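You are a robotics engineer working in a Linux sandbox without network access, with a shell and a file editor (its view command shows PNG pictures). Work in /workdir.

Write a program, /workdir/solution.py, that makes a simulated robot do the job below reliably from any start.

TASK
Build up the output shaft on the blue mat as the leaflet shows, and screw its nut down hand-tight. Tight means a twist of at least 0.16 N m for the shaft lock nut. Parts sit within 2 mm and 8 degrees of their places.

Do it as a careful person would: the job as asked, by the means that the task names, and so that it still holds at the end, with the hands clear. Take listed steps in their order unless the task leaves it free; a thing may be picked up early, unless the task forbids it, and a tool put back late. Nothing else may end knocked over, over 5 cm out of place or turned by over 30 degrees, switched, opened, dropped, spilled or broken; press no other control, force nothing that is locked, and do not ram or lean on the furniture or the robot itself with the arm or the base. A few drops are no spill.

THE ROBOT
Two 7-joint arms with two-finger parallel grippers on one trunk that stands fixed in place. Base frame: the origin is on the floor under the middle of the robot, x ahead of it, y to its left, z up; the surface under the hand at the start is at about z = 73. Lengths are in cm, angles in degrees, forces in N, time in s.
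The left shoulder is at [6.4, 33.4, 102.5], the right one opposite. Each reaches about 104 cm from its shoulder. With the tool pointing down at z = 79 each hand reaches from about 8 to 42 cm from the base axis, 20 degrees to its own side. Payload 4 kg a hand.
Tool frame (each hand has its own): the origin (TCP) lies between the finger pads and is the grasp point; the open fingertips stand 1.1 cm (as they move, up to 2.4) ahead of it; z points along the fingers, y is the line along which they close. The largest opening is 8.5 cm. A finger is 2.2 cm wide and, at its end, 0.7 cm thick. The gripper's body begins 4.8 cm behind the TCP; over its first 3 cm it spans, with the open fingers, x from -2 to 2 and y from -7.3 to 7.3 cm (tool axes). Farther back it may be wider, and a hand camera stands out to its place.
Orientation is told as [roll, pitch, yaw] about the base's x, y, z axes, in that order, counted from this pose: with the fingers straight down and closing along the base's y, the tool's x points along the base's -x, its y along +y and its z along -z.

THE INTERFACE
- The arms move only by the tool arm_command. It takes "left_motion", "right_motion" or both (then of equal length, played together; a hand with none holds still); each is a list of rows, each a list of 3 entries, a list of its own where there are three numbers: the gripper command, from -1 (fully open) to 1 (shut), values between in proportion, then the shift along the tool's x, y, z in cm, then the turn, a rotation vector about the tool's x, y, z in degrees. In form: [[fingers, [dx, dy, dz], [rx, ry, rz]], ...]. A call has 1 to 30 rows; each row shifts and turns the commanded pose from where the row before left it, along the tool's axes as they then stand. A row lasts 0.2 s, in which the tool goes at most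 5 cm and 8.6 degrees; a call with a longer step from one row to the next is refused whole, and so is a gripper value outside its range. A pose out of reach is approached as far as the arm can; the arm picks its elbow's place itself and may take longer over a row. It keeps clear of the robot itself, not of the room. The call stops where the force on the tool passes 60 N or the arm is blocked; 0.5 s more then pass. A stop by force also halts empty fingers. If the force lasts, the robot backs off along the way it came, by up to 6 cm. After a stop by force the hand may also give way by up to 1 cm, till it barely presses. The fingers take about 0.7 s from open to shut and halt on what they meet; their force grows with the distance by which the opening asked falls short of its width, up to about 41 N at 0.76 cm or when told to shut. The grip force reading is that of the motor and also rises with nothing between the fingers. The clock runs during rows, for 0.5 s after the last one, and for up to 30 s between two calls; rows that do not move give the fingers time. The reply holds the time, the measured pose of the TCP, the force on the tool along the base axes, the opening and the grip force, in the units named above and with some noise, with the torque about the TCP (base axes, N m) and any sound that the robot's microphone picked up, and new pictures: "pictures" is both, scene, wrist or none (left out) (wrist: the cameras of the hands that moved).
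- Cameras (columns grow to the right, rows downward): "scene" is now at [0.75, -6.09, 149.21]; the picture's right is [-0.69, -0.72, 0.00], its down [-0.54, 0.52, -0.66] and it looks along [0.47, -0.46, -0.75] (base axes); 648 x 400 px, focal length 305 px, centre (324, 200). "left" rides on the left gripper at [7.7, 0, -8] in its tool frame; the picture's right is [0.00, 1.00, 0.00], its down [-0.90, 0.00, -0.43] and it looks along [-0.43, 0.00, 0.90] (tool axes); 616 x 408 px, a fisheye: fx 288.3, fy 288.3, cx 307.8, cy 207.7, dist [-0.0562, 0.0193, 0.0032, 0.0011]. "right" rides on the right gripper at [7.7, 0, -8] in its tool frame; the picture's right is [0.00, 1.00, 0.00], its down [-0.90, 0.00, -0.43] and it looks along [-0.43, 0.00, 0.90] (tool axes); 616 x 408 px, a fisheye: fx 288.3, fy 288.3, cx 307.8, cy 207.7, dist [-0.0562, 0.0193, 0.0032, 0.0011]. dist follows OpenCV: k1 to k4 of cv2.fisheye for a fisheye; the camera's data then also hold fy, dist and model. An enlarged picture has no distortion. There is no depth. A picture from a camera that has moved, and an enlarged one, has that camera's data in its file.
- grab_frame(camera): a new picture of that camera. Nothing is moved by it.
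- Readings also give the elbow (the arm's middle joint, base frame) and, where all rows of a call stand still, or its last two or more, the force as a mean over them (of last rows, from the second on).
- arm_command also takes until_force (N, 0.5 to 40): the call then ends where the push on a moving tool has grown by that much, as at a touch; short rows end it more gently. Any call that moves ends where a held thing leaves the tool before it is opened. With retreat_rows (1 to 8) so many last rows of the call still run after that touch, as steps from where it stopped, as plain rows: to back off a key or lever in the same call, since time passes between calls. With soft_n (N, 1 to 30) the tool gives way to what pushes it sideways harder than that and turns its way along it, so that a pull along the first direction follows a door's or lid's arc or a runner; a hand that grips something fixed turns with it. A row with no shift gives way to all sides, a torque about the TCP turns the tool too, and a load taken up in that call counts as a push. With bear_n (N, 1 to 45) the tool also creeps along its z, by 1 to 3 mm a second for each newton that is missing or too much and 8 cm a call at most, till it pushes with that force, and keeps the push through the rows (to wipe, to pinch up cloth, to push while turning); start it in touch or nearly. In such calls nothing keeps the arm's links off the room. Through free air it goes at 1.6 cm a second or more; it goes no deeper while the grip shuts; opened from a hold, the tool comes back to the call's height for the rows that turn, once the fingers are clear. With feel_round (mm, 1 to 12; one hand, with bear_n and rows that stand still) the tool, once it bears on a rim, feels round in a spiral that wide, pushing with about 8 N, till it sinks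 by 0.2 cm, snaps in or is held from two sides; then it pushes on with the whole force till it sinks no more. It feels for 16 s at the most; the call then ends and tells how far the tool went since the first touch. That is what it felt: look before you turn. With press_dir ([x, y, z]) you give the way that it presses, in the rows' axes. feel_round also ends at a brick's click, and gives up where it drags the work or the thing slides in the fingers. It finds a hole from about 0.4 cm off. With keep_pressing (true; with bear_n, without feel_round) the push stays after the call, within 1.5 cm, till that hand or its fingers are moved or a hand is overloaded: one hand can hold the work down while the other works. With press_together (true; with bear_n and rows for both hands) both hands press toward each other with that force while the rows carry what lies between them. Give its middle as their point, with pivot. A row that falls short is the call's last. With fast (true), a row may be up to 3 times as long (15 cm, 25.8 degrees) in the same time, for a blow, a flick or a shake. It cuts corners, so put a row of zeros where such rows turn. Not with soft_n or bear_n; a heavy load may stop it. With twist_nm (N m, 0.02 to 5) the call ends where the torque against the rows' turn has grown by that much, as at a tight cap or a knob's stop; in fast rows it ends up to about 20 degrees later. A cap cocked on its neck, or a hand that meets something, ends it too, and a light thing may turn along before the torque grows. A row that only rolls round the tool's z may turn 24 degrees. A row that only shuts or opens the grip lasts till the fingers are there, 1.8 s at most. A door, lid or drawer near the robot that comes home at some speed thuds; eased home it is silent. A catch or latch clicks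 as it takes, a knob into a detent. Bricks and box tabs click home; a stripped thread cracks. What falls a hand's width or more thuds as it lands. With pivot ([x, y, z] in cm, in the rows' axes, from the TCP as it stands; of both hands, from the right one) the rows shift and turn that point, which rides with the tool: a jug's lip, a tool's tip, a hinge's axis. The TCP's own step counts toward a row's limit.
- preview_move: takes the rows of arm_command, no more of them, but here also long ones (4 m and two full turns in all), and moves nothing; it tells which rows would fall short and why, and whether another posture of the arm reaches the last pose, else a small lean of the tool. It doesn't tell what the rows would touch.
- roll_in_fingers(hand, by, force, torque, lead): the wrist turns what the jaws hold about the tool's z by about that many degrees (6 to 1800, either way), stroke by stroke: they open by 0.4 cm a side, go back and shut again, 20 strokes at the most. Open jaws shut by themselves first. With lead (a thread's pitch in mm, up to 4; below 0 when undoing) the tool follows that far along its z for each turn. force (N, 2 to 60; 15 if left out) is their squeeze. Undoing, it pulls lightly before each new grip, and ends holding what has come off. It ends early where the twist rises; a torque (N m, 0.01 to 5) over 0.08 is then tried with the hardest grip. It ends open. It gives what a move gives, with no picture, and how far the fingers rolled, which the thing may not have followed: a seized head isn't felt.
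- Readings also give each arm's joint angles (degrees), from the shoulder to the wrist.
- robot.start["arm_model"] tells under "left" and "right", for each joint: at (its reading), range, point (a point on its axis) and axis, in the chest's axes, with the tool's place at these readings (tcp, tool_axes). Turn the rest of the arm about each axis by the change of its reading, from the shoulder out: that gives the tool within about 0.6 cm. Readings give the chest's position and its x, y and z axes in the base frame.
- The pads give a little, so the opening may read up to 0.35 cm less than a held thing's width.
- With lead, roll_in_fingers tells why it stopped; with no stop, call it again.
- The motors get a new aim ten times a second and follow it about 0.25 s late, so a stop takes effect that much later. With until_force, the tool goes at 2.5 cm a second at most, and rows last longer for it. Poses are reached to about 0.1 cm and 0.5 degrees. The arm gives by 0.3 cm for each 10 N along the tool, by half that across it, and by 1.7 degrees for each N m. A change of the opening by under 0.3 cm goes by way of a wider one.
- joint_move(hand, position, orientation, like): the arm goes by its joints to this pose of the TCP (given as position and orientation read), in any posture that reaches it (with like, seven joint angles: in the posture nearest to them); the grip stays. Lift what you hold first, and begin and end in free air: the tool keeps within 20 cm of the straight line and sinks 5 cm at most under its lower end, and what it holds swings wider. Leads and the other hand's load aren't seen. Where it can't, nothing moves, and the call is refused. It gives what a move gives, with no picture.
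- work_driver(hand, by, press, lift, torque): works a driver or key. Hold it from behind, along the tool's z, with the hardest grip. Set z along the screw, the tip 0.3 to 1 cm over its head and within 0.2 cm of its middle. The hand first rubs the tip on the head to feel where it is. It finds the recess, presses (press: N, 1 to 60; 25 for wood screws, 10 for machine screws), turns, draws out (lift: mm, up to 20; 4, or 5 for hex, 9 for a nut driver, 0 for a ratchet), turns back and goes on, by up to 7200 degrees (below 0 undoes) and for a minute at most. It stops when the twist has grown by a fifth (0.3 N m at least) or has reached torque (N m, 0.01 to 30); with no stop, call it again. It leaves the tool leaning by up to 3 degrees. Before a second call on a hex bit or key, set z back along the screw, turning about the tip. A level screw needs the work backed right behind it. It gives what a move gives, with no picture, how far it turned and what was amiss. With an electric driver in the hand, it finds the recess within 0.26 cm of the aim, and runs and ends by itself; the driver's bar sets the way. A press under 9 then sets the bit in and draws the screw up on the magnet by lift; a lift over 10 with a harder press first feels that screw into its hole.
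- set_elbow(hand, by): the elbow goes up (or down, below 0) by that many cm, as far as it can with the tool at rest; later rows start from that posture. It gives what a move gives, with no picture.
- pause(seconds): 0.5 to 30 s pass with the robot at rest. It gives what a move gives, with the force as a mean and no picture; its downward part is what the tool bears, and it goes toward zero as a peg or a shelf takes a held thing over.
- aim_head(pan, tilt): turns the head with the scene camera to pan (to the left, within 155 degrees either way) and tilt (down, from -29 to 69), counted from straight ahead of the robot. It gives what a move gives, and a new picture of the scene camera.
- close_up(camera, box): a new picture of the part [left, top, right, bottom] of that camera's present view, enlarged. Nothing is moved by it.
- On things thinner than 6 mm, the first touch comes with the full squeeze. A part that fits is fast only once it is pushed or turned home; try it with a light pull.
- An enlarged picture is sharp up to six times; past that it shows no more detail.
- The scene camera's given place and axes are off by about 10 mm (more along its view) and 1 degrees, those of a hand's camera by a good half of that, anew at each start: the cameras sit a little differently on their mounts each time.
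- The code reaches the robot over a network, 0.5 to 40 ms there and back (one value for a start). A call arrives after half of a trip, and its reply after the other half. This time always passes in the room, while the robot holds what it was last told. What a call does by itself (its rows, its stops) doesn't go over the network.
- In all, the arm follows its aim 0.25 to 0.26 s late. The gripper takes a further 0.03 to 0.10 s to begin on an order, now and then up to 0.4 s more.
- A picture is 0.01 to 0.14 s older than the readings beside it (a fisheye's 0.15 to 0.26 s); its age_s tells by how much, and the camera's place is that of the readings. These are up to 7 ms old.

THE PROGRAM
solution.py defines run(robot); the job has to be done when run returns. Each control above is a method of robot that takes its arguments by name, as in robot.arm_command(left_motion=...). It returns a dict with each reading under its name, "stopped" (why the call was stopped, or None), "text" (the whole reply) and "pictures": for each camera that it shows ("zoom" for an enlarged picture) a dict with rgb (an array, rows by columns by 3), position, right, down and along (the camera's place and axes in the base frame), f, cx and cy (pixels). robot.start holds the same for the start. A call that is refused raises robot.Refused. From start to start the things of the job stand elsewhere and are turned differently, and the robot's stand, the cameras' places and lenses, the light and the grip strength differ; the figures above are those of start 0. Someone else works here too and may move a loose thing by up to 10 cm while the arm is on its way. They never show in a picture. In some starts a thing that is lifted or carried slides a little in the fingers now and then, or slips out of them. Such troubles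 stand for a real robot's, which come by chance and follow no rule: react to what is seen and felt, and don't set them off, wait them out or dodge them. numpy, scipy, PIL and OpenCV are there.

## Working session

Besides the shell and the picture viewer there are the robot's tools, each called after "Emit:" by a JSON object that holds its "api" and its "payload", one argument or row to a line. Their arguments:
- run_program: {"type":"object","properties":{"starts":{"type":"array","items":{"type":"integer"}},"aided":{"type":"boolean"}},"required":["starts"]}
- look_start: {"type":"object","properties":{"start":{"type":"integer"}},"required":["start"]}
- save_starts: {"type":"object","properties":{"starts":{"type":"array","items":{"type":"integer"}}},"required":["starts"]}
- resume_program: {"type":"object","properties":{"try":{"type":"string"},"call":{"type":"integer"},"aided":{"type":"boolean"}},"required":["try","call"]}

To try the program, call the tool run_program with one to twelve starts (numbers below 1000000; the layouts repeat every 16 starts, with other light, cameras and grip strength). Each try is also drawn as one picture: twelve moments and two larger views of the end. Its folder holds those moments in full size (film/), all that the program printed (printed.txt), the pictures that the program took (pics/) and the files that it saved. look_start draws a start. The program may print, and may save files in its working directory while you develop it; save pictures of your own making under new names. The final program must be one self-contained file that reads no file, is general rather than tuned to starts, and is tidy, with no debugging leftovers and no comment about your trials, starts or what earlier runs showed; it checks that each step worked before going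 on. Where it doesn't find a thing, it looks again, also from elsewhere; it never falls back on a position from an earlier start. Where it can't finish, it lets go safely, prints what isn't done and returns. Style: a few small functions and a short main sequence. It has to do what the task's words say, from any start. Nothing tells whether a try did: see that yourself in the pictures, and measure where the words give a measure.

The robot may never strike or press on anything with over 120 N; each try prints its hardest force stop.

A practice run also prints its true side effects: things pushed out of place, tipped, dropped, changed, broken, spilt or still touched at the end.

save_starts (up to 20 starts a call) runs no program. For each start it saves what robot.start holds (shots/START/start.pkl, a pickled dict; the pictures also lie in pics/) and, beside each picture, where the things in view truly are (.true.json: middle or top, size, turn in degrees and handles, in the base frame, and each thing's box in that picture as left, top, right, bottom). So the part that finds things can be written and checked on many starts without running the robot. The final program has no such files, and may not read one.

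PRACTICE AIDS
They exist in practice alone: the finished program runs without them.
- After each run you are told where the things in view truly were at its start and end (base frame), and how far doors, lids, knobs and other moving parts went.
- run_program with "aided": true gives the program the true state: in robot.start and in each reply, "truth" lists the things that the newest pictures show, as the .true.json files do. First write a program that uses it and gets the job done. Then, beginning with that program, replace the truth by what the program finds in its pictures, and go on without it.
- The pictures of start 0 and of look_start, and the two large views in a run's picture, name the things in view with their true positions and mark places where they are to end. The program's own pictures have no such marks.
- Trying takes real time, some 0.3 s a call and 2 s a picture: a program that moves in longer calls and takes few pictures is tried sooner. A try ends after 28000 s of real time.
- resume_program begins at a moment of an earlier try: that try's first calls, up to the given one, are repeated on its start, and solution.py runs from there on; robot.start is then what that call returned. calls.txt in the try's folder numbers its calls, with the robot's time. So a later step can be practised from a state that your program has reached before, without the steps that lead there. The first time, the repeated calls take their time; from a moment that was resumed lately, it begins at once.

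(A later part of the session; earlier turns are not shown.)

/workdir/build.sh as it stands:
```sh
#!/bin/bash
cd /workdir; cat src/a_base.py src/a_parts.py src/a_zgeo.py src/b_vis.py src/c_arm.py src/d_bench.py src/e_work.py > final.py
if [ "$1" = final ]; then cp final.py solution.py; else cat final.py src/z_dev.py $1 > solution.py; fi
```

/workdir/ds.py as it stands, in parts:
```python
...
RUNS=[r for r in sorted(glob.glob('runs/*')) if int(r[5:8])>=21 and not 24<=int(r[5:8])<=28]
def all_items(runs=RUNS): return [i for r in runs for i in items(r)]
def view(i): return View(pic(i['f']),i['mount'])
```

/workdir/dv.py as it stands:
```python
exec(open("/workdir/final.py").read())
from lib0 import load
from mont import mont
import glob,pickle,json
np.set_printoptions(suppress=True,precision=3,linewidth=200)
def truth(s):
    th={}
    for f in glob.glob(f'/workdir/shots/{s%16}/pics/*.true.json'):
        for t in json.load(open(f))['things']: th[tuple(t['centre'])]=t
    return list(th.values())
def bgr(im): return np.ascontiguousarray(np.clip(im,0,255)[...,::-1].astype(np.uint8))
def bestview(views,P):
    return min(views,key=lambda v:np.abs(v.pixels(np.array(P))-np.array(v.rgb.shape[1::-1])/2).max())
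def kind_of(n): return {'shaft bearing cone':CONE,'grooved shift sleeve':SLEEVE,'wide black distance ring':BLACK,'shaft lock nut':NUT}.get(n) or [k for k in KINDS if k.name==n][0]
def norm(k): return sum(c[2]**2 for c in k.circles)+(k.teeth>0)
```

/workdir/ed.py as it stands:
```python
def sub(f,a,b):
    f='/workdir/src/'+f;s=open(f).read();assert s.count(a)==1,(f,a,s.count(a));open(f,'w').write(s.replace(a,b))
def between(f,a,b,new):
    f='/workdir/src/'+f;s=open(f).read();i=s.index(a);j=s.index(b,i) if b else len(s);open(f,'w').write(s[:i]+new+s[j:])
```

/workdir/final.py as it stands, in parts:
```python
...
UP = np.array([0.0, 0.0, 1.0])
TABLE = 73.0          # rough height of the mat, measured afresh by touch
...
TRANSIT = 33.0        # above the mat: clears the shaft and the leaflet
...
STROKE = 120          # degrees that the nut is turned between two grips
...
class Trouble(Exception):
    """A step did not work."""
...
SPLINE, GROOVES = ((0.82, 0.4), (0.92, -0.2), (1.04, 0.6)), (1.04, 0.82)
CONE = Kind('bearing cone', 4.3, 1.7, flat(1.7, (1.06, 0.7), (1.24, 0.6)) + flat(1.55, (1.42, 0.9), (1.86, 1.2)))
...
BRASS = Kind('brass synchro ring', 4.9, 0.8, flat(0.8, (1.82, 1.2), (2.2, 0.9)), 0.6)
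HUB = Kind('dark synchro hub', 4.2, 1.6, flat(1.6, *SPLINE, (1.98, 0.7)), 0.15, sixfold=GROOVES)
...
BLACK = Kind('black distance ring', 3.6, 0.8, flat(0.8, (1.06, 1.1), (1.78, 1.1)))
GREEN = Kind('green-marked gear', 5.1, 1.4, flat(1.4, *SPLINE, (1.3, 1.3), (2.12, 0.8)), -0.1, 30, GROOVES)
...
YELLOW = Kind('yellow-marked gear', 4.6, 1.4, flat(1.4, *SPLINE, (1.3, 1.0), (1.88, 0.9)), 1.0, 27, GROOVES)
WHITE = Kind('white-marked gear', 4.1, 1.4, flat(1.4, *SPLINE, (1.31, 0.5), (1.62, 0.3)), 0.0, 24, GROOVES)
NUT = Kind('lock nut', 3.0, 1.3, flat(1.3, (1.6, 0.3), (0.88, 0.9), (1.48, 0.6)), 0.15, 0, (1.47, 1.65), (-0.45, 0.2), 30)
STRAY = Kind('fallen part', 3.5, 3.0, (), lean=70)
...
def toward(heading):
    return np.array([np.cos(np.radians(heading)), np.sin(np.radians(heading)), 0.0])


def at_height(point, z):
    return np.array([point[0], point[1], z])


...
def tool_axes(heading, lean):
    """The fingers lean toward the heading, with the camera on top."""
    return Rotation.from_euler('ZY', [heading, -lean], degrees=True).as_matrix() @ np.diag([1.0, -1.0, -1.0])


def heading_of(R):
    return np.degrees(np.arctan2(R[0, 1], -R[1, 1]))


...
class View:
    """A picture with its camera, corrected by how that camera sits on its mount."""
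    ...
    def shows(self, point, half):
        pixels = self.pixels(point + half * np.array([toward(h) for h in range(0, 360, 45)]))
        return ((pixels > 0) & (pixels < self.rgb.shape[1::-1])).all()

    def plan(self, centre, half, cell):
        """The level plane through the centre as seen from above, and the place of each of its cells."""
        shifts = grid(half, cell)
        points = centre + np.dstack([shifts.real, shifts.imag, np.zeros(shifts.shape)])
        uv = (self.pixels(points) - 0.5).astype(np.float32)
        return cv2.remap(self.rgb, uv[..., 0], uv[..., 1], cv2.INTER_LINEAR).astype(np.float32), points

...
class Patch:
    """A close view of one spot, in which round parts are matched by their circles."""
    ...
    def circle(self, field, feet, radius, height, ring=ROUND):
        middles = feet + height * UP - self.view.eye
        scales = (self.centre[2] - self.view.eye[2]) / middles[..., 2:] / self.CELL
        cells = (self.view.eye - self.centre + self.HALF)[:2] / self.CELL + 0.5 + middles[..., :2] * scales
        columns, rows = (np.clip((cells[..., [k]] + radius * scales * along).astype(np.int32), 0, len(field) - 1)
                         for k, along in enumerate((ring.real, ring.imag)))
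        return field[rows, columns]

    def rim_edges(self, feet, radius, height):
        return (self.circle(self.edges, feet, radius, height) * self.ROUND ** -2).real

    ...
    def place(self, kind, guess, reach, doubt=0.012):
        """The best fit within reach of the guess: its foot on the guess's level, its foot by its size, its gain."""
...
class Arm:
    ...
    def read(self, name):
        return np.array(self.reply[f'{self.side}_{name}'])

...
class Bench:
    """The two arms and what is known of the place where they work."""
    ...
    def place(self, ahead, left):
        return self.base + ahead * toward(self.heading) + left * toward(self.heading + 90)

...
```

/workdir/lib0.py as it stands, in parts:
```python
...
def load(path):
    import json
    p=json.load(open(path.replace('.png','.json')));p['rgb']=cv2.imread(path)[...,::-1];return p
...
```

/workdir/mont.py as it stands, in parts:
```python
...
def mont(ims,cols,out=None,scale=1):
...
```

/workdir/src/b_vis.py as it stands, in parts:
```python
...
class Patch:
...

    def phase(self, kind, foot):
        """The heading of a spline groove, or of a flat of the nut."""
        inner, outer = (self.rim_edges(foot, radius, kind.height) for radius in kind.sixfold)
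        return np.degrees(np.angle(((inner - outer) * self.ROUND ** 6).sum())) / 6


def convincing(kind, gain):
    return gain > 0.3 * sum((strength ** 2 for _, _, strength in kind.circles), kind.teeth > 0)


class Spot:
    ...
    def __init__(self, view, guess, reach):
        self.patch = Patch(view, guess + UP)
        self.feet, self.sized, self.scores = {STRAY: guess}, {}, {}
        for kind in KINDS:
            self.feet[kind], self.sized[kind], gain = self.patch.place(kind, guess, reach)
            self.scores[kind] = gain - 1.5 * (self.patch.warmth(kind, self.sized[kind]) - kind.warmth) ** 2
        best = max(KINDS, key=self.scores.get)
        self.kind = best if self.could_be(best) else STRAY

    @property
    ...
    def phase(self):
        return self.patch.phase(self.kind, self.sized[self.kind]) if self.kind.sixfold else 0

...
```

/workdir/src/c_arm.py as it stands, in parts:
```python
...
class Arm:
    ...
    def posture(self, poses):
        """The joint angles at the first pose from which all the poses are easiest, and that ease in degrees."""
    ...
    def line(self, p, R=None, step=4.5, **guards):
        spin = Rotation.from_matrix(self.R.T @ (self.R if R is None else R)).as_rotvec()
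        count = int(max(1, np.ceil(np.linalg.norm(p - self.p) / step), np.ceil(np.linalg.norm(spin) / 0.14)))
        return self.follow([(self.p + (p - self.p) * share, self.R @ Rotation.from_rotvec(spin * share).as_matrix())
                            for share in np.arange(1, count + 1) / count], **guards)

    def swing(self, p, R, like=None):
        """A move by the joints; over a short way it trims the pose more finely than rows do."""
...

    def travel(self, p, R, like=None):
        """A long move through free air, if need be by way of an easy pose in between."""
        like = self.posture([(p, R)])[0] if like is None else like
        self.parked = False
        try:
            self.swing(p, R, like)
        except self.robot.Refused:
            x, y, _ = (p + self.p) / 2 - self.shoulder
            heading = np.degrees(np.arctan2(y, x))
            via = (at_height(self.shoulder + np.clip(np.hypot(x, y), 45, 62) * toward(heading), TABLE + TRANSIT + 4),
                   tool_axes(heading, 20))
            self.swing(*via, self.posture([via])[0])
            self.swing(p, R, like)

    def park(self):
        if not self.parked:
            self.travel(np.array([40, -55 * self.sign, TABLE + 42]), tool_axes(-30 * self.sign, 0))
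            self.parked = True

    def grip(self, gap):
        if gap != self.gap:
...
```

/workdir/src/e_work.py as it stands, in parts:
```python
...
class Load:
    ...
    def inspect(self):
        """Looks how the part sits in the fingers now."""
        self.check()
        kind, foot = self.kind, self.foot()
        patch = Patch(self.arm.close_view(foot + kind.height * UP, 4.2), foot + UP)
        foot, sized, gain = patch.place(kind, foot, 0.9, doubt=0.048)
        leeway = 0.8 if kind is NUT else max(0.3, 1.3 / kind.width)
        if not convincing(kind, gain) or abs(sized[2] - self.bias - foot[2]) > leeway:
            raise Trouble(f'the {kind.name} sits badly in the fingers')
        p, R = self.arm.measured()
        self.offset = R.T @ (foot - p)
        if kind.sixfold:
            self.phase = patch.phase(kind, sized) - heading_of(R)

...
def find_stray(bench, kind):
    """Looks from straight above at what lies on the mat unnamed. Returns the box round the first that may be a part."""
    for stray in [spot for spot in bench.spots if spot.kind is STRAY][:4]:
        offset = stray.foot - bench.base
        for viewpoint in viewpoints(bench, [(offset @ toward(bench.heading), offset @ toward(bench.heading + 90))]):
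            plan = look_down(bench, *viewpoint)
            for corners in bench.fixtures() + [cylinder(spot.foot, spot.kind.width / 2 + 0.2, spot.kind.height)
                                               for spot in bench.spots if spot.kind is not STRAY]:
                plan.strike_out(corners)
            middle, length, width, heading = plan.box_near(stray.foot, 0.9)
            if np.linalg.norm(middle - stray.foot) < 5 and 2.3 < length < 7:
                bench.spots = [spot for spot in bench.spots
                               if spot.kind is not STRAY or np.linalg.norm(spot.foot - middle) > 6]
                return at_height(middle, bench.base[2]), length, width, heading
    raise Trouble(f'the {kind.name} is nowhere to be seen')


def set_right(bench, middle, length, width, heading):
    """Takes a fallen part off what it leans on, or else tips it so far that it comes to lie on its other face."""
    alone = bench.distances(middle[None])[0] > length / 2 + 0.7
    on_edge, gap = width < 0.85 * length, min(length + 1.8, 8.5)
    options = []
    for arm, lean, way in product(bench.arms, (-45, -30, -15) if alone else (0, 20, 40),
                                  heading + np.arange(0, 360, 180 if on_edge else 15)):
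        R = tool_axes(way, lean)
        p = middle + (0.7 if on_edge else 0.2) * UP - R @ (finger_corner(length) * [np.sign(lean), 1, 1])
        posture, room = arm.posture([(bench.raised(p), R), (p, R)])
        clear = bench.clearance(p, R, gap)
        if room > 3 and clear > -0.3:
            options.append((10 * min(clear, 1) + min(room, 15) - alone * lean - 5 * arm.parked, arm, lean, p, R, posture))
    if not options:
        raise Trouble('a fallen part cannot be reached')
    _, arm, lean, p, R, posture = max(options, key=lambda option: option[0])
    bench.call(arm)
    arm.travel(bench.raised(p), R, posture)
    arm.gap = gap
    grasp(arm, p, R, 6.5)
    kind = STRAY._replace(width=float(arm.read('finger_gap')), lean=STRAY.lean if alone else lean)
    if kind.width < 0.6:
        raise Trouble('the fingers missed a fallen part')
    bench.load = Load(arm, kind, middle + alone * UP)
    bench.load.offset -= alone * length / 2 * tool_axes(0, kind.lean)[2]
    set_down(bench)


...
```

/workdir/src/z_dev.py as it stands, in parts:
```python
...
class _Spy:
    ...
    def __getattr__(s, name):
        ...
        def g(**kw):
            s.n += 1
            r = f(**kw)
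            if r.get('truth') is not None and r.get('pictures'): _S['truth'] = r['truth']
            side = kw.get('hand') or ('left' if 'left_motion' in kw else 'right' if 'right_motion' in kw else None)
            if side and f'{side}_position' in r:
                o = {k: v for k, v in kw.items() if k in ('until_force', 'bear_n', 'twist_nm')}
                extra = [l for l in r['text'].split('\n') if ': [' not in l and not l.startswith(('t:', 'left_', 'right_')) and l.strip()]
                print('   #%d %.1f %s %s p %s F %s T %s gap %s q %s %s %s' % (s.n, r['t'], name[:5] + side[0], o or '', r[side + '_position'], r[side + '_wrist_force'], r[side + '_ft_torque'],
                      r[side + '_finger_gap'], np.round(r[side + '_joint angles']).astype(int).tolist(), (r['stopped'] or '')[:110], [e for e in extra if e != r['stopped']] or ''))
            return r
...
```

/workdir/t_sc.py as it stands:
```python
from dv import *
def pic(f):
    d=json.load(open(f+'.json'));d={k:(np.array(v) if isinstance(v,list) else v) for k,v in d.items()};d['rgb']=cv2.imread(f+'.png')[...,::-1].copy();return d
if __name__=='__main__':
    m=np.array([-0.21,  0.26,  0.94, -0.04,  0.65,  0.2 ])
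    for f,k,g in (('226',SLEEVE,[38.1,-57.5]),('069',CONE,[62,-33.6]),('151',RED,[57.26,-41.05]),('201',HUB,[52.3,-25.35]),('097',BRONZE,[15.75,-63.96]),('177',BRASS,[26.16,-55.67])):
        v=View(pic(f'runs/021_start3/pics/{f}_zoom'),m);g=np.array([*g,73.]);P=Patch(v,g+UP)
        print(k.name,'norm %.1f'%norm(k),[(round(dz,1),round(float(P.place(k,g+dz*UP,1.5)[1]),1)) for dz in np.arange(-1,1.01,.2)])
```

Emit:
{"api": "run_program", "payload": {
  "starts": [0,1],
  "aided": true
}}

```text
start 0: the program ran to its end; ended at 2431 s after 1547 calls; force stops 0; side effects: os sleeve is still touched; picture: runs/031_start0/film.png
truly, at the start (base frame, cm): shaft bearing cone middle [61.8, -34.3, 73.8], turned 142.0 degrees; bronze thrust ring middle [28.0, -70.6, 73.4], turned -176.0 degrees; needle cage middle [60.3, -19.9, 74.1], turned 5.0 degrees; red-marked gear middle [53.6, -39.2, 74.1], turned 154.0 degrees; brass synchro ring middle [25.9, -59.8, 73.4], turned -11.0 degrees; dark synchro hub middle [53.4, -25.3, 73.8], turned 172.0 degrees; grooved shift sleeve middle [36.8, -57.5, 73.8], turned 128.0 degrees; needle cage middle [40.4, -74.4, 74.1], turned -164.0 degrees; brass synchro ring middle [72.4, -32.8, 73.4], turned -133.0 degrees; blue-marked gear middle [36.1, -44.7, 74.1], turned 10.0 degrees; wide black distance ring middle [66.8, -40.1, 73.4], turned 47.0 degrees; green-marked gear middle [29.2, -50.3, 73.7], turned -45.0 degrees; bright distance collar middle [34.3, -65.8, 73.5], turned 123.0 degrees; yellow-marked gear middle [44.9, -33.7, 73.7], turned -40.0 degrees; white-marked gear middle [65.9, -25.8, 73.7], turned 36.0 degrees; shaft bearing cone middle [42.9, -65.4, 73.8], turned 77.0 degrees
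truly, at the end (base frame, cm): shaft bearing cone middle [47.8, -50.5, 77.8], turned 133.0 degrees; bronze thrust ring middle [47.8, -50.5, 79.1], turned -131.0 degrees; needle cage middle [47.7, -50.5, 80.6], turned -35.0 degrees; red-marked gear middle [47.8, -50.5, 80.6], turned -50.0 degrees; brass synchro ring middle [47.7, -50.6, 81.3], turned 9.0 degrees; dark synchro hub middle [53.4, -25.3, 73.8], turned 172.0 degrees; grooved shift sleeve middle [48.0, -50.6, 84.2], turned -175.0 degrees; needle cage middle [40.4, -74.4, 74.1], turned -164.0 degrees; brass synchro ring middle [56.2, -28.9, 73.4], turned 45.0 degrees; blue-marked gear middle [38.2, -40.6, 74.1], turned 100.0 degrees; wide black distance ring middle [66.8, -40.1, 73.4], turned 47.0 degrees; green-marked gear middle [29.2, -50.3, 73.7], turned -45.0 degrees; bright distance collar middle [34.3, -65.8, 73.5], turned 123.0 degrees; yellow-marked gear middle [44.9, -33.7, 73.7], turned -40.0 degrees; white-marked gear middle [65.9, -25.8, 73.7], turned 36.0 degrees; shaft bearing cone middle [47.7, -50.5, 82.6], turned -65.0 degrees
427.8 arm_cr {'until_force': 8} p [46.79, -51.31, 85.6] F [0.5, -0.5, -0.4] T [0.04, -0.02, 0.01] gap 5.71 q [-88, 55, -44, 114, -37, 34, 130] stopped in row 6 (right hand): the force on the tool changed by as much as was asked; the commanded pose now l 
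  LOWERED [-0.15 -0.1  10.43]
   #1545 2428.7 arm_cr  p [46.7, -51.35, 86.15] F [-0.6, -0.1, -1.3] T [-0.01, 0.01, -0.03] gap 5.71 q [-88, 54, -44, 114, -37, 35, 129]  
   #1546 2429.5 jointr  p [47.17, -51.3, 86.11] F [0.5, 0.3, -1.6] T [-0.01, 0.01, -0.01] gap 5.71 q [-87, 54, -45, 113, -37, 34, 129]  
   #1547 2431.2 arm_cr {'until_force': 8} p [47.2, -51.28, 85.57] F [0.6, 0.2, 1.0] T [0.02, 0.02, 0.01] gap 5.71 q [-87, 55, -44, 113, -37, 34, 129] stopped in row 6 (right hand): the force on the tool changed by as much as was asked; the commanded pose now l 
  LOWERED [ 0.26 -0.06 10.41]
the shift sleeve does not go down to its seat

start 1: the program ran to its end; ended at 233 s after 94 calls; force stops 0; side effects: os synchro b is still touched; picture: runs/031_start1/film.png
truly, at the start (base frame, cm): shaft bearing cone middle [64.2, 19.7, 73.8], turned -168.0 degrees; bronze thrust ring middle [70.9, -37.1, 73.4], turned -80.0 degrees; needle cage middle [57.7, 29.6, 74.1], turned 69.0 degrees; red-marked gear middle [56.9, 1.1, 74.1], turned 163.0 degrees; brass synchro ring middle [61.0, -25.9, 73.4], turned 12.0 degrees; dark synchro hub middle [56.4, 17.9, 73.8], turned -160.0 degrees; grooved shift sleeve middle [68.3, -14.3, 73.8], turned 164.0 degrees; needle cage middle [74.5, -24.7, 74.1], turned -87.0 degrees; brass synchro ring middle [76.0, 27.8, 73.4], turned -106.0 degrees; blue-marked gear middle [57.8, -8.3, 74.1], turned 30.0 degrees; wide black distance ring middle [75.2, 14.5, 73.4], turned 98.0 degrees; green-marked gear middle [68.4, -22.7, 73.7], turned -3.0 degrees; bright distance collar middle [77.3, -34.1, 73.5], turned -157.0 degrees; yellow-marked gear middle [64.7, 12.0, 73.7], turned 9.0 degrees; white-marked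 gear middle [66.4, 29.4, 73.7], turned 88.0 degrees; shaft bearing cone middle [76.6, -14.0, 73.8], turned 136.0 degrees
truly, at the end (base frame, cm): shaft bearing cone middle [64.2, 19.7, 73.8], turned -168.0 degrees; bronze thrust ring middle [70.9, -37.1, 73.4], turned -80.0 degrees; needle cage middle [57.7, 29.6, 74.1], turned 69.0 degrees; red-marked gear middle [53.7, 4.5, 74.1], turned 139.0 degrees; brass synchro ring middle [61.0, -25.9, 73.4], turned 12.0 degrees; dark synchro hub middle [56.4, 17.9, 73.8], turned -160.0 degrees; grooved shift sleeve middle [68.3, -14.3, 73.8], turned 164.0 degrees; needle cage middle [74.5, -24.7, 74.1], turned -87.0 degrees; brass synchro ring middle [75.9, 28.0, 104.0], turned -105.0 degrees; blue-marked gear middle [56.1, -7.3, 74.1], turned -119.0 degrees; wide black distance ring middle [75.2, 14.5, 73.4], turned 98.0 degrees; green-marked gear middle [68.4, -22.7, 73.7], turned -3.0 degrees; bright distance collar middle [77.3, -34.1, 73.5], turned -157.0 degrees; yellow-marked gear middle [64.7, 12.0, 73.7], turned 9.0 degrees; white-marked gear middle [66.4, 29.4, 73.7], turned 88.0 degrees; shaft bearing cone middle [56.3, -20.0, 73.8], turned -67.0 degrees
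_down
    load.arm.travel(bench.raised(p), R, posture)
    ~~~~~~~~~~~~~~~^^^^^^^^^^^^^^^^^^^^^^^^^^^^^
  File "solution.py", line 483, in travel
    self.swing(*via, self.posture([via])[0])
    ~~~~~~~~~~^^^^^^^^^^^^^^^^^^^^^^^^^^^^^^
  File "solution.py", line 466, in swing
    self.reply = self.robot.joint_move(hand=self.side, position=p.tolist(), orientation=angles.tolist(),
                 ~~~~~~~~~~~~~~~~~~~~~^^^^^^^^^^^^^^^^^^^^^^^^^^^^^^^^^^^^^^^^^^^^^^^^^^^^^^^^^^^^^^^^^^
                                       like=like.tolist())
                                       ^^^^^^^^^^^^^^^^^^^
  File "solution.py", line 1174, in g
    r = f(**kw)
           ~~~~~~~~~~~~^^
Refused: it found no way there; nothing moved
```

```bash
cd /workdir; cat > show.sh <<'E'
#!/bin/bash
for r in "$@"; do echo == $r; grep -v "^   #\|^     \|^$\|^STATE\|  END\|  FIT\|LOWERED\|STROKE False\|BENCH\|FELT" runs/$r/printed.txt | sed 's/shift \[[^]]*\]//; s/np.float64//g; s/  */ /g; s/\(PICK.*\) \[[^]]*\] clear/\1 clear/' | cut -c1-190; done
E
chmod +x show.sh; ./show.sh 031_start0 | head -130
```

```text
== 031_start0
SURVEY 18 of 18 
FLIP bearing cone
FREE [ 41.87 -64.02 75.2 ] 45.00000000000001 [-73.48 41.2 -0. 82.66 -57.13 100.46 132.08]
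FLIP red-marked gear
FREE [ 52.98 -36.04 75.92] -59.99999999999999 [ 76.34 41.88 64.96 112.57 48.01 45.09 -117.3 ]
FLIP blue-marked gear
FREE [ 38.15 -41.14 75.77] -105.00000000000001 [ 49.67 35.18 34.45 102.78 37.79 90.46 -133.5 ]
FLIP brass synchro ring
FREE [ 56.01 -28.48 75.5 ] -59.99999999999999 [ 61.44 36.8 33.1 99.08 56.31 68.49 -124.6 ]
FLIP shift sleeve
FREE [ 34.55 -58.51 75.91] 45.00000000000001 [-101.27 37.24 -32.75 98.07 -41.6 87.8 129.92]
FLIP lock nut
FREE [ 44.13 -38.59 74.66] -90.00000000000001 [ 54.31 35.5 34.17 102.04 44.04 83.71 -130.15]
SURVEY 14 of 18 
 SPOT [ 51.62 -33.87 73.02] [(-0.55, 'lock nut'), (-0.23, 'dark syn')] []
 SPOT [ 38.12 -40.32 73.02] [(0.25, 'dark syn'), (0.9, 'bearing ')] []
 SPOT [ 44.81 -33.53 73.02] [(1.72, 'bright d'), (4.51, 'yellow-m')] []
 SPOT [ 61.68 -34.13 73.02] [(1.54, 'bronze t'), (3.16, 'bearing ')] []
 SPOT [ 66.76 -39.93 73.02] [(0.62, 'dark syn'), (2.73, 'black di')] []
 SPOT [ 52.97 -86.07 73.02] [(-1.52, 'lock nut'), (-1.41, 'dark syn')] []
 SPOT [ 50.12 -90.12 73.02] [(-1.77, 'lock nut'), (-1.56, 'dark syn')] []
 SPOT [ 25.84 -59.56 73.02] [(1.24, 'green-ma'), (2.66, 'brass sy')] []
 SPOT [ 27.92 -70.39 73.02] [(1.61, 'dark syn'), (3.64, 'bronze t')] []
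 SPOT [ 40.19 -74.16 73.02] [(2.19, 'bright d'), (3.05, 'needle c')] []
 SPOT [ 34.17 -65.58 73.02] [(1.91, 'needle c'), (3.08, 'bright d')] []
 SPOT [ 55.22 -76.17 73.02] [(-0.9, 'lock nut'), (-0.7, 'dark syn')] []
 SPOT [ 43.82 -40.62 73.02] [(-0.47, 'dark syn'), (-0.28, 'lock nut')] []
 SPOT [ 17.48 -69.82 73.02] [(1.51, 'dark syn'), (3.21, 'bronze t')] []
 SPOT [ 52.52 -73.92 73.02] [(-0.77, 'lock nut'), (-0.68, 'dark syn')] []
 SPOT [ 56.11 -28.71 73.02] [(0.84, 'green-ma'), (2.64, 'brass sy')] []
 SPOT [ 65.79 -25.61 73.02] [(1.5, 'bright d'), (3.3, 'white-ma')] []
 SPOT [ 60.2 -19.68 73.02] [(1.83, 'bright d'), (2.9, 'needle c')] []
 SPOT [ 35.87 -58.17 73.02] [(-0.91, 'lock nut'), (-0.67, 'dark syn')] []
 SPOT [ 33.9 -59.38 73.02] [(-0.62, 'dark syn'), (3.43, 'shift sl')] []
 SPOT [ 29.15 -50.09 73.02] [(1.85, 'bright d'), (3.75, 'green-ma')] []
 SPOT [ 41.49 -64.74 73.02] [(0.55, 'bright d'), (1.76, 'dark syn')] []
 SPOT [ 47.72 -74.97 73.02] [(-1.56, 'white-ma'), (-1.47, 'dark syn')] []
 SPOT [ 53.57 -24.72 73.02] [(-0.25, 'bronze t'), (1.25, 'dark syn')] []
 SPOT [ 44.72 -78.72 73.02] [(-1.7, 'lock nut'), (-1.57, 'dark syn')] []
 SPOT [ 42.02 -82.32 73.02] [(-1.69, 'lock nut'), (-1.58, 'dark syn')] []
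SURVEY 14 of 18 
PICK bearing cone [ 61.67 -34.16 73.02] right 80 clear 1.5
 HOVER [ 61.8 -34.32 73.02] [(1.62, 'bright d'), (2.41, 'bearing ')] []
 INSPECT [ 61.78 -34.32 77.04] phase 20.0 gain 0.69 dz -0.05 mid z 77.89 []
 INSPECT [ 47.68 -50.48 96.77] phase 10.0 gain 0.67 dz -0.08 mid z 97.62 []
PICK bronze thrust ring [ 27.92 -70.42 73.02] right 200 clear 1.0
 HOVER [ 28. -70.61 73.02] [(0.94, 'bearing '), (3.87, 'bronze t')] []
 INSPECT [ 27.93 -70.6 76.93] phase 20.0 gain 1.22 dz 0.05 mid z 77.33 []
 INSPECT [ 47.75 -50.51 96.86] phase 5.0 gain 1.15 dz 0.05 mid z 97.26 []
PICK needle cage [ 60.24 -19.69 73.02] right 310 clear 2.0
 HOVER [ 60.24 -19.83 73.02] [(1.58, 'bright d'), (2.41, 'needle c')] []
 INSPECT [ 60.22 -19.87 77.06] phase 10.0 gain 0.81 dz -0.15 mid z 78.16 []
 INSPECT [ 47.74 -50.56 96.81] phase -30.0 gain 0.84 dz -0.18 mid z 97.91 []
SURVEY 11 of 15 
STRAY (array([ 38.12, -40.47, 73.02]), 5.400001525878906, 5.399997711181641, (-90.0)) []
the fingers met something on their way down
SURVEY 11 of 15 
STRAY (array([ 38.2 , -40.47, 73.02]), 5.549999237060547, 5.399997711181641, (-90.0)) []
the fingers met something on their way down
SURVEY 11 of 15 
STRAY (array([ 51.53, -34.29, 73.02]), 6.171550750732422, 6.037384510040283, (-63.43494987487793)) []
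FREE [ 55.13 -38.19 76.06] -59.99999999999999 [ 71.37 42.26 64.3 111.32 50.02 42. -117.12]
SURVEY 12 of 15 
PICK red-marked gear [ 53.81 -36.18 73.02] right 290 clear 0.7
 HOVER [ 53.89 -36.3 73.02] [(1.0, 'brass sy'), (4.49, 'red-mark')] [('red-marked gear', [53.9, -36.3, 74.1], -34.0, 0)]
 INSPECT [ 53.77 -36.29 77.03] phase -10.0 gain 0.95 dz 0.07 mid z 78.13 [('red-marked gear', [53.9, -36.3, 78.1], -35.0, 0)]
 INSPECT [ 47.74 -50.56 96.82] phase -25.0 gain 0.81 dz 0.04 mid z 97.92 [('red-marked gear', [47.8, -50.6, 97.9], -50.0, 0)]
PICK brass synchro ring [ 25.84 -59.58 73.02] right 20 clear 3.3
 HOVER [ 25.81 -59.84 73.02] [(1.12, 'green-ma'), (2.67, 'brass sy')] [('brass synchro ring', [25.9, -59.8, 73.4], -11.0, 0)]
 INSPECT [ 25.91 -59.83 76.97] phase 20.0 gain 1.28 dz 0.07 mid z 77.37 [('brass synchro ring', [25.9, -59.8, 77.3], -11.0, 0)]
 INSPECT [ 47.68 -50.48 96.8 ] phase -20.0 gain 1.16 dz 0.04 mid z 97.20 [('brass synchro ring', [47.7, -50.5, 97.2], 9.0, 0)]
PICK dark synchro hub [ 41.47 -64.74 73.02] right 50 clear 1.5
 HOVER [ 41.61 -65.04 73.02] [(0.82, 'black di'), (1.64, 'dark syn')] [('shaft bearing cone', [41.6, -64.9, 73.8], -31.0, 180)]
 INSPECT [ 41.6 -64.97 77.07] phase 2.5 gain 1.49 dz 0.13 mid z 77.87 [('shaft bearing cone', [41.6, -65.0, 77.9], -31.0, 180)]
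 INSPECT [ 47.77 -50.51 96.82] phase 2.2 gain 1.27 dz 0.16 mid z 97.62 [('shaft bearing cone', [47.8, -50.5, 97.7], -49.0, 180)]
PICK shift sleeve [ 33.91 -59.48 73.02] right 60 clear 1.2
 HOVER [ 33.93 -59.63 73.02] [(-0.25, 'dark syn'), (2.9, 'shift sl')] [('grooved shift sleeve', [34.0, -59.6, 73.8], -40.0, 180)]
 INSPECT [ 33.92 -59.64 77.06] phase 0.0 gain 0.88 dz -0.02 mid z 77.86 [('grooved shift sleeve', [34.0, -59.6, 77.8], -40.0, 180)]
 INSPECT [ 47.72 -50.52 96.8 ] phase 10.0 gain 0.79 dz 0.01 mid z 97.60 [('grooved shift sleeve', [47.8, -50.5, 97.6], -30.0, 180)]
the shift sleeve does not go down to its seat
FEEL shift sleeve 8.7 [0. 0. 9.51]
FREE [ 23.02 -61.21 75.21] 15.000000000000002 [-150.96 27.58 -67.88 113.12 -31.08 68.81 113.22]
SURVEY 9 of 12 
PICK shift sleeve [ 25. -60.72 73.02] right 230 clear 0.5
 HOVER [ 25.03 -60.96 73.02] [(-0.28, 'dark syn'), (3.49, 'shift sl')] [('grooved shift sleeve', [25.1, -61.0, 73.8], -54.0, 180)]
 INSPECT [ 25.02 -60.93 77.01] phase -10.0 gain 1.03 dz -0.02 mid z 77.81 [('grooved shift sleeve', [25.1, -61.0, 77.8], -54.0, 180)]
 INSPECT [ 47.77 -50.55 96.81] phase -25.0 gain 0.86 dz -0.02 mid z 97.61 [('grooved shift sleeve', [47.8, -50.6, 97.6], -9.0, 180)]
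the shift sleeve does not go down to its seat
FEEL shift sleeve 8.7 [0. 0. 9.02]
FREE [ 55.62 -38.15 75.22] -105.00000000000001 [ 31.08 46.12 26.53 62.37 30.83 98.81 -114.66]
SURVEY 9 of 12 
PICK shift sleeve [ 54.82 -39.19 73.02] right 290 clear 1.5
 HOVER [ 54.85 -39.4 73.02] [(-0.49, 'dark syn'), (3.7, 'shift sl')] [('grooved shift sleeve', [54.9, -39.4, 73.8], -159.0, 180)]
 INSPECT [ 54.87 -39.45 77.08] phase -10.0 gain 1.00 dz 0.01 mid z 77.88 [('grooved shift sleeve', [54.9, -39.4, 77.9], -159.0, 180)]
 INSPECT [ 47.79 -50.52 96.79] phase -25.0 gain 0.87 dz -0.02 mid z 97.59 [('grooved shift sleeve', [47.9, -50.5, 97.6], -174.0, 180)]
the shift sleeve does not go down to its seat
FEEL shift sleeve 8.7 [0. 0. 8.98]
FREE [ 23.06 -61.47 75.25] 15.000000000000002 [-150.34 27.74 -67.4 112.71 -31.03 68.84 113.1 ]
SURVEY 9 of 12 
PICK shift sleeve [ 24.41 -61.23 73.02] right 20 clear 1.4
 HOVER [ 24.49 -61.48 73.02] [(-0.21, 'dark syn'), (3.73, 'shift sl')] [('grooved shift sleeve', [24.5, -61.5, 73.8], 156.0, 180)]
 INSPECT [ 24.54 -61.49 76.98] phase 20.0 gain 1.15 dz 0.11 mid z 77.78 [('grooved shift sleeve', [24.6, -61.5, 77.7], 157.0, 180)]
 INSPECT [ 47.8 -50.47 96.79] phase -20.0 gain 1.11 dz 0.11 mid z 97.59 [('grooved shift sleeve', [47.8, -50.5, 97.5], 176.0, 180)]
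the shift sleeve does not go down to its seat
FEEL shift sleeve 8.7 [0. 0. 8.99]
the shift sleeve sticks on the shaft
FEEL shift sleeve 8.7 [0. 0. 8.94]
FREE [ 23.03 -61.44 75.22] 15.000000000000002 [-150.46 27.72 -67.46 112.76 -31.02 68.87 113.13]
SURVEY 9 of 12 
PICK shift sleeve [ 24.03 -60.64 73.02] right 20 clear 1.5
 HOVER [ 24.21 -61. 73.02] [(-0.2, 'dark syn'), (3.73, 'shift sl')] []
 INSPECT [ 24.24 -61. 77.01] phase 20.0 gain 1.16 dz -0.07 mid z 77.81 [('grooved shift sleeve', [24.3, -61.0, 77.8], 143.0, 180)]
 INSPECT [ 47.75 -50.46 96.8 ] phase -20.0 gain 1.11 dz -0.07 mid z 97.60 [('grooved shift sleeve', [47.8, -50.4, 97.6], 163.0, 180)]
the shift sleeve does not go down to its seat
FEEL shift sleeve 8.7 [0. 0. 9.57]
FREE [ 23.02 -61.25 75.25] 15.000000000000002 [-150.87 27.61 -67.8 113.06 -31.07 68.82 113.21]
SURVEY 9 of 12 
PICK shift sleeve [ 24.58 -60.44 73.02] right 230 clear 1.0
 HOVER [ 24.71 -60.66 73.02] [(-0.29, 'dark syn'), (3.48, 'shift sl')] [('grooved shift sleeve', [24.7, -60.7, 73.8], 142.0, 180)]
 INSPECT [ 24.63 -60.75 77. ] phase -10.0 gain 1.01 dz 0.11 mid z 77.80 [('grooved shift sleeve', [24.7, -60.8, 77.8], 142.0, 180)]
 INSPECT [ 47.74 -50.51 96.83] phase -25.0 gain 0.86 dz 0.11 mid z 97.63 [('grooved shift sleeve', [47.8, -50.5, 97.6], -173.0, 180)]
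the shift sleeve does not go down to its seat
FEEL shift sleeve 8.7 [0. 0. 8.96]
FREE [ 23.08 -61.44 75.25] 15.000000000000002 [-150.38 27.72 -67.46 112.77 -31.05 68.8 113.1 ]
SURVEY 9 of 12 
PICK shift sleeve [ 24.63 -60.97 73.02] right 20 clear 1.7
 HOVER [ 24.67 -61.2 73.02] [(-0.22, 'dark syn'), (3.75, 'shift sl')] [('grooved shift sleeve', [24.8, -61.3, 73.8], 164.0, 180)]
 INSPECT [ 24.78 -61.16 76.98] phase 20.0 gain 1.16 dz 0.12 mid z 77.78 [('grooved shift sleeve', [24.8, -61.1, 77.8], 164.0, 180)]
 INSPECT [ 47.74 -50.47 96.8 ] phase -20.0 gain 1.09 dz 0.19 mid z 97.60 [('grooved shift sleeve', [47.8, -50.5, 97.6], -176.0, 180)]
```

```bash
cd /workdir && cat > crop.py <<'E'
# python3 crop.py run out first last x,y x,y ... : best zoom crops of these places among pictures first..last
from t_sc import *
import sys,os,re
run,out,a,b=sys.argv[1],sys.argv[2],int(sys.argv[3]),int(sys.argv[4])
fs=[f[:-4] for f in sorted(glob.glob(f'runs/{run}/pics/*_zoom.png')) if a<=int(os.path.basename(f).split('_')[0])<=b]
V=[(f,View(pic(f))) for f in fs];ims=[]
for s in sys.argv[5:]:
    P=np.array([*map(float,s.split(',')),74.])
    c=[(f,v) for f,v in V if v.shows(P,3)]
    if not c: print('none',s);continue
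    f,v=min(c,key=lambda fv:np.linalg.norm(fv[1].eye-P));print(s,f[-8:],np.linalg.norm(v.eye-P).round())
    ims.append(bgr(v.plan(P,4,0.025)[0]))
mont(ims,4,out)
E
python3 crop.py 031_start0 m.png 110 330 51.6,-34 38.1,-40.4 41.5,-64.8 56.1,-28.7 25.8,-59.6 43.8,-40.6 33.9,-59.4 53.5,-25; grep -n "fingers met" -B4 runs/031_start0/printed.txt | cut -c1-220 | head -12; grep -v "^     \|^$" runs/031_start1/printed.txt | grep -A8 "FLIP brass" | cut -c1-200
```

```text
51.6,-34 318_zoom 41.0
38.1,-40.4 318_zoom 39.0
41.5,-64.8 259_zoom 46.0
56.1,-28.7 276_zoom 46.0
25.8,-59.6 191_zoom 46.0
43.8,-40.6 318_zoom 38.0
33.9,-59.4 255_zoom 46.0
53.5,-25 276_zoom 47.0
343-STRAY (array([ 38.12, -40.47,  73.02]), 5.400001525878906, 5.399997711181641, np.float64(-90.0)) []
344-   #392 724.8 jointr  p [38.17, -41.07, 106.03] F [-0.2, 0.8, -0.5] T [-0.03, -0.04, -0.01] gap 8.47 q [-77, 31, -52, 93, -16, 88, -62]  
345-   #393 726.5 arm_cr  p [38.1, -41.01, 82.1] F [0.8, 0.3, 0.5] T [0.01, 0.0, -0.02] gap 7.19 q [-69, 54, -41, 107, -5, 55, -52]  
346-   #394 729.3 arm_cr {'until_force': 6} p [38.08, -41.01, 77.17] F [-0.2, 0.2, 0.8] T [-0.01, -0.03, 0.01] gap 7.19 q [-68, 60, -39, 107, -1, 50, -52] stopped in row 11 (right hand): the force on the tool changed by 
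347:the fingers met something on their way down
--
381-STRAY (array([ 38.2 , -40.47,  73.02]), 5.549999237060547, 5.399997711181641, np.float64(-90.0)) []
382-   #460 821.4 jointr  p [38.22, -41.09, 106.04] F [-0.5, 0.1, 0.3] T [-0.02, 0.01, 0.01] gap 8.47 q [-77, 31, -52, 93, -16, 88, -62]  
383-   #461 823.1 arm_cr  p [38.23, -41.04, 81.98] F [-0.3, 0.0, 0.7] T [0.01, -0.01, 0.04] gap 7.42 q [-69, 55, -41, 107, -4, 56, -53]  
384-   #462 826.0 arm_cr {'until_force': 6} p [38.21, -41.13, 77.11] F [-0.2, 0.1, 2.6] T [-0.05, -0.07, -0.04] gap 7.42 q [-68, 60, -38, 107, -2, 50, -51] stopped in row 12 (right hand): the force on the tool changed by
385:the fingers met something on their way down
FLIP brass synchro ring
   #86 213.4 jointr  p [40.0, -55.0, 114.96] F [0.9, -0.2, -0.2] T [0.02, -0.04, -0.01] gap 7.03 q [-32, 12, 2, 73, 0, 94, 4]  
   #87 219.5 jointl  p [75.27, 27.81, 105.97] F [-0.3, -0.2, -0.3] T [-0.03, -0.01, 0.03] gap 8.51 q [-8, 33, -34, 82, 63, 44, 112]  
   #88 222.0 arm_cl  p [75.36, 27.76, 82.1] F [0.4, 0.0, 0.2] T [0.0, 0.01, 0.01] gap 6.73 q [1, 51, -19, 96, 109, 32, 58]  
   #89 225.8 arm_cl {'until_force': 6} p [75.27, 27.81, 75.57] F [-0.1, 0.1, -0.4] T [-0.01, -0.04, 0.01] gap 6.73 q [0, 59, -20, 96, 121, 36, 47]  
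   #90 226.6 jointl  p [75.27, 27.83, 75.42] F [-0.6, -0.4, -0.2] T [0.02, -0.03, -0.01] gap 6.73 q [0, 59, -20, 96, 122, 36, 47]  
   #91 227.9 arm_cl  p [75.24, 27.81, 75.57] F [-0.1, -0.1, 0.9] T [-0.01, -0.03, 0.03] gap 4.88 q [1, 59, -19, 96, 121, 36, 47]  
FREE [71.83 23.68 75.43] 0.0 [ -14.7    29.84  -40.12  115.11  139.91   42.53 -136.47]
   #92 233.2 arm_cl  p [75.21, 27.86, 106.08] F [0.4, 0.1, -0.1] T [-0.02, 0.01, 0.0] gap 4.88 q [-7, 32, -33, 82, 62, 44, 112]  
```

View /workdir/m.png

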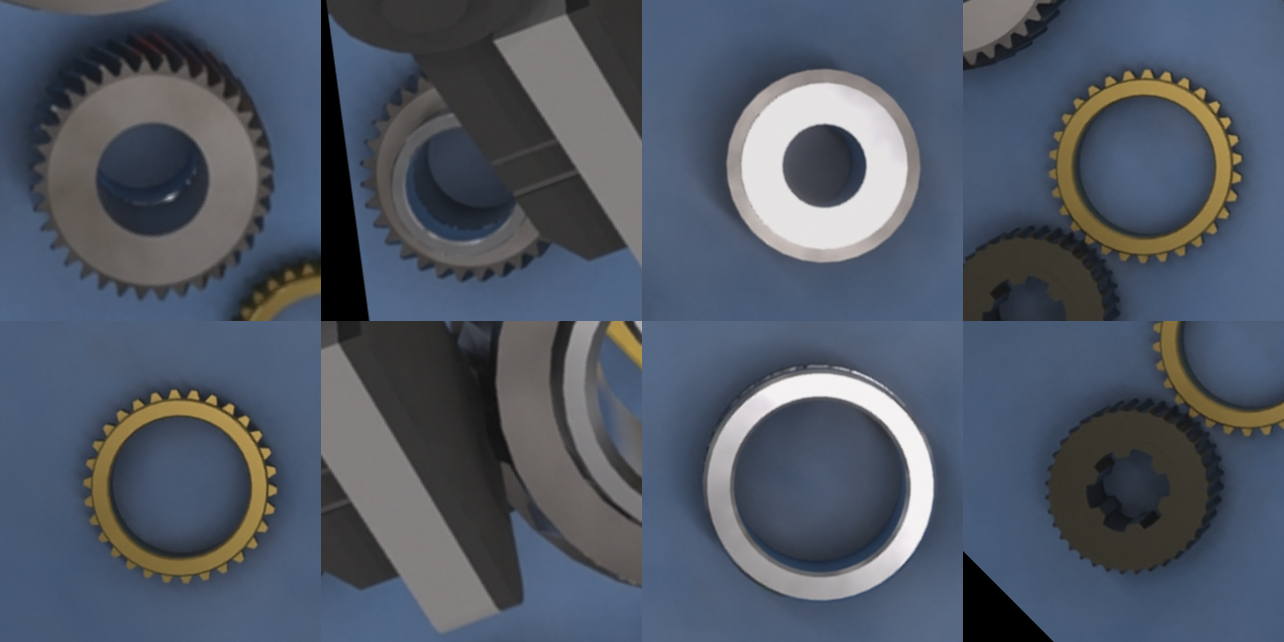

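```bash
cd /workdir && cat > t_h.py <<'E'
from ds import *
I=all_items(RUNS[:-4]+RUNS[-2:-1])
for k in (HUB,GREEN,YELLOW,WHITE,CONE,BLACK,NUT,BRASS):
    rows=[]
    for i in I:
        if kind_of(i['kind']) is not k: continue
        P=Patch(view(i),i['foot']+UP);foot,sized,g=P.place(HUB if k in (CONE,BLACK) else k,i['foot'],0.5)
        r,n,h={NUT:(1.6,6,1.3),BRASS:(2.33,30,0.8)}.get(k,(0.93,6,k.height if k.sixfold else 1.6))
        grey=P.circle(P.grey,sized,r,h,P.FINE);rows.append('%s%.2f'%(i['what'],abs(grey@P.FINE**n)/144/(0.55*grey.std()+0.03)))
    print(k.name,*rows[-24:])
E
python3 t_h.py 2>&1 | cut -c1-250
```

```text
dark synchro hub H0.98 I0.85 S0.42 H1.00 I0.92 S0.31 H0.98 I0.85 S0.36 H1.01 I0.91 S0.32 H0.97 I0.86 S0.39 H0.97 I0.89 S0.30 I0.00
green-marked gear H1.15 I1.10 S0.83 H1.10 I1.03 S0.76 H1.15 I1.10 S0.88 H1.15 I1.10 S0.89
yellow-marked gear H1.08 I1.01 S0.85 H1.15 I1.12 S0.90 H1.16 I1.13 S0.89
white-marked gear H1.12 I0.99 S0.81 H1.11 H1.10 H1.03 I0.84 S0.83 H1.13 H1.10 I1.01 S0.90 H1.16 H1.15
bearing cone I0.09 H0.08 H0.04 I0.21 S0.17 H0.02 I0.07 S0.19 H0.07 I0.21 S0.04 H0.08 I0.20 S0.23 H0.00 I0.03 S0.08 H0.29 I0.06 S0.08 H0.03 I0.10 S0.10 I0.06
black distance ring H0.07 I0.04 S0.28 H0.02 I0.05 S0.06 H0.02 I0.01 S0.31 H0.08 I0.03 S0.09 H0.03 I0.04
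lock nut H0.81 I0.57 S0.48
brass synchro ring I0.80 S0.53 H0.98 I0.45 S0.35 H1.06 I0.73 S0.53 H1.03 I0.45 S0.71 H0.97 I0.43 S0.59 H0.93 I0.44 S0.53 H1.09 I0.77 S0.57 H1.00 I0.54 S0.62 I0.00
```

```bash
cd /workdir && cat > t_h.py <<'E'
from ds import *
I=all_items(RUNS[:-4]+RUNS[-2:-1])
def six(P,k,f):
    a,b=(P.rim_edges(f,r,k.height) for r in k.sixfold);return abs(((a-b)*P.ROUND**6).mean())
for k in (HUB,GREEN,YELLOW,WHITE,CONE,BLACK,NUT):
    rows=[]
    for i in I:
        if kind_of(i['kind']) is not k or i['what']!='H': continue
        m=HUB if k in (CONE,BLACK) else k
        P=Patch(view(i),i['foot']+UP);foot,sized,g=P.place(m,i['foot'],0.5);rows.append('%.2f'%six(P,m,sized))
    print(k.name,*rows[-24:])
# survey views of hub and nut
for run in RUNS:
    t=open(run+'/printed.txt').read()
    for nm,k in (('dark synchro hub',HUB),('lock nut',NUT)):
        m=re.search(r'\n     %s \[(.*?)\] (\S+)'%nm,t)
        if not m: continue
        f=np.array([float(x) for x in m.group(1).split()])
        for z in sorted(glob.glob(run+'/pics/*_zoom.png'))[6:26]:
            v=View(pic(z[:-4]))
            if v.shows(f,3) and v.eye[2]>110:
                P=Patch(v,f+UP);foot,sized,g=P.place(k,f,1.5);print(run[5:],nm[:4],'%.2f %.2f'%(g/norm(k),six(P,k,sized)),end=' | ');break
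E
python3 t_h.py 2>&1 | cut -c1-1250
```

```text
dark synchro hub 0.76 0.78 0.69 0.73 0.78 0.75
green-marked gear 0.78 0.80 0.80 0.79
yellow-marked gear 0.82 0.79 0.79
white-marked gear 0.76 0.74 0.80 0.78 0.78 0.79 0.76 0.77
bearing cone 0.10 0.11 0.20 0.09 0.16 0.14 0.07 0.03 0.14 0.13 0.20
black distance ring 0.03 0.02 0.03 0.01 0.05
lock nut 0.33
021_start2 dark 0.91 0.65 | 021_start2 lock 1.19 0.44 | 021_start3 dark 0.87 0.63 | 021_start3 lock 1.26 0.28 | 021_start6 dark 0.92 0.64 | 021_start6 lock 1.35 0.20 | 021_start7 dark 1.41 0.69 | 021_start7 lock 1.43 0.18 | 023_start3 dark 0.91 0.62 | 023_start3 lock 1.25 0.22 | 023_start8 dark 0.87 0.66 | 023_start8 lock 1.43 0.22 | 029_start2 dark 0.88 0.65 | 029_start2 lock 1.14 0.40 | 029_start6 dark 0.89 0.65 | 029_start6 lock 1.44 0.23 | 030_start0 dark 0.94 0.57 | 030_start0 lock 1.49 0.22 | 030_start1 dark 0.95 0.66 | 030_start1 lock 1.37 0.24 | 031_start0 dark 0.89 0.55 | 031_start0 lock 1.47 0.21 | 031_start1 dark 0.93 0.67 | 031_start1 lock 1.34 0.22 | 
```

```bash
cd /workdir && python3 - <<'E'
from ed import *
between('b_vis.py',"    def phase(self, kind, foot):","def convincing",'''    def sixfold(self, kind, foot):
        """How strongly the edge steps six times round, and the heading of a spline groove or of a flat of the nut."""
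        inner, outer = (self.rim_edges(foot, radius, kind.height) for radius in kind.sixfold)
        wave = ((inner - outer) * self.ROUND ** 6).mean()
        return abs(wave), np.degrees(np.angle(wave)) / 6


''')
sub('b_vis.py',"""- kind.warmth) ** 2
""","""- kind.warmth) ** 2
            if kind.sixfold is GROOVES:
                self.scores[kind] -= 8 * max(0, 0.45 - self.patch.sixfold(kind, self.sized[kind])[0])
""")
sub('b_vis.py',"self.patch.phase(self.kind, self.sized[self.kind])","self.patch.sixfold(self.kind, self.sized[self.kind])[1]")
sub('e_work.py',"patch.phase(kind, sized)","patch.sixfold(kind, sized)[1]")
between('c_arm.py',"    def travel(self","    def park",'''    def travel(self, p, R, like=None):
        """A long move through free air, if need be by way of an easy pose in between."""
        like = self.posture([(p, R)])[0] if like is None else like
        self.parked = False
        x, y, _ = (p + self.p) / 2 - self.shoulder
        heading = np.degrees(np.arctan2(y, x))
        middle = at_height(self.shoulder + np.clip(np.hypot(x, y), 45, 58) * toward(heading), TABLE + TRANSIT)
        for straighten, over in ((False, 0), (False, 4), (False, 12), (True, 8)):
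            via = middle + over * UP, tool_axes(heading, 20)
            try:
                if straighten:
                    self.line(self.p, tool_axes(heading_of(self.R), 0))
                if over:
                    self.swing(*via, self.posture([via])[0])
                return self.swing(p, R, like)
            except self.robot.Refused:
                continue
        raise Trouble(f'the {self.side} arm finds no way to its aim')

''')
sub('e_work.py',"""    bench.load.offset -= alone * length / 2 * tool_axes(0, kind.lean)[2]
""","""    bench.load.offset -= alone * length / 2 * (toward(0) + UP) @ tool_axes(0, kind.lean)
""")
sub('e_work.py',"""    for stray in [spot for spot in bench.spots if spot.kind is STRAY][:4]:
""","""    strays = [spot for spot in bench.spots if spot.kind is STRAY]
    for stray in sorted(strays, key=lambda spot: spot.foot @ toward(bench.heading))[:4]:
""")
sub('e_work.py',"np.linalg.norm(spot.foot - middle) > 6]","np.linalg.norm(spot.foot - middle) > length / 2 + 1.5]")
E
cat > src/x_tr.py <<'E'
def _run(robot):
    b=Bench(robot);a=b.arms[1];a.gap=0
    R=tool_axes(0,70)
    a.travel(np.array([71.83,23.68,106]),R,np.array([-14.7,29.84,-40.12,115.11,139.91,42.53,-136.47]))
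E
./build.sh src/x_tr.py; grep -c . runs/031_start1/calls.txt; tail -4 runs/031_start1/calls.txt
```

```text
91
88 225.8 s arm_command
89 226.6 s joint_move
90 227.9 s arm_command
91 233.2 s arm_command
```

Emit:
{"api": "resume_program", "payload": {
  "try": "031_start1",
  "call": 92
}}

```text
refused: call: 1 to 91 in that try
```

```bash
cd /workdir; grep -v "^$" runs/032_start1/printed.txt | cut -c1-200 | tail -12; tail -8 runs/032_start1/calls.txt
```

```text
grep: runs/032_start1/printed.txt: No such file or directory
tail: cannot open 'runs/032_start1/calls.txt' for reading: No such file or directory
```

```bash
cd /workdir && python3 - <<'E'
from ed import *
sub('z_dev.py',"""            s.n += 1
            r = f(**kw)
""","""            try: r = f(**kw)
            except s.Refused as e: print('  REFUSED', name, str(e)[:80]); raise
            s.n += 1
""")
E
./build.sh src/x_tr.py
```

```text
(no output)
```

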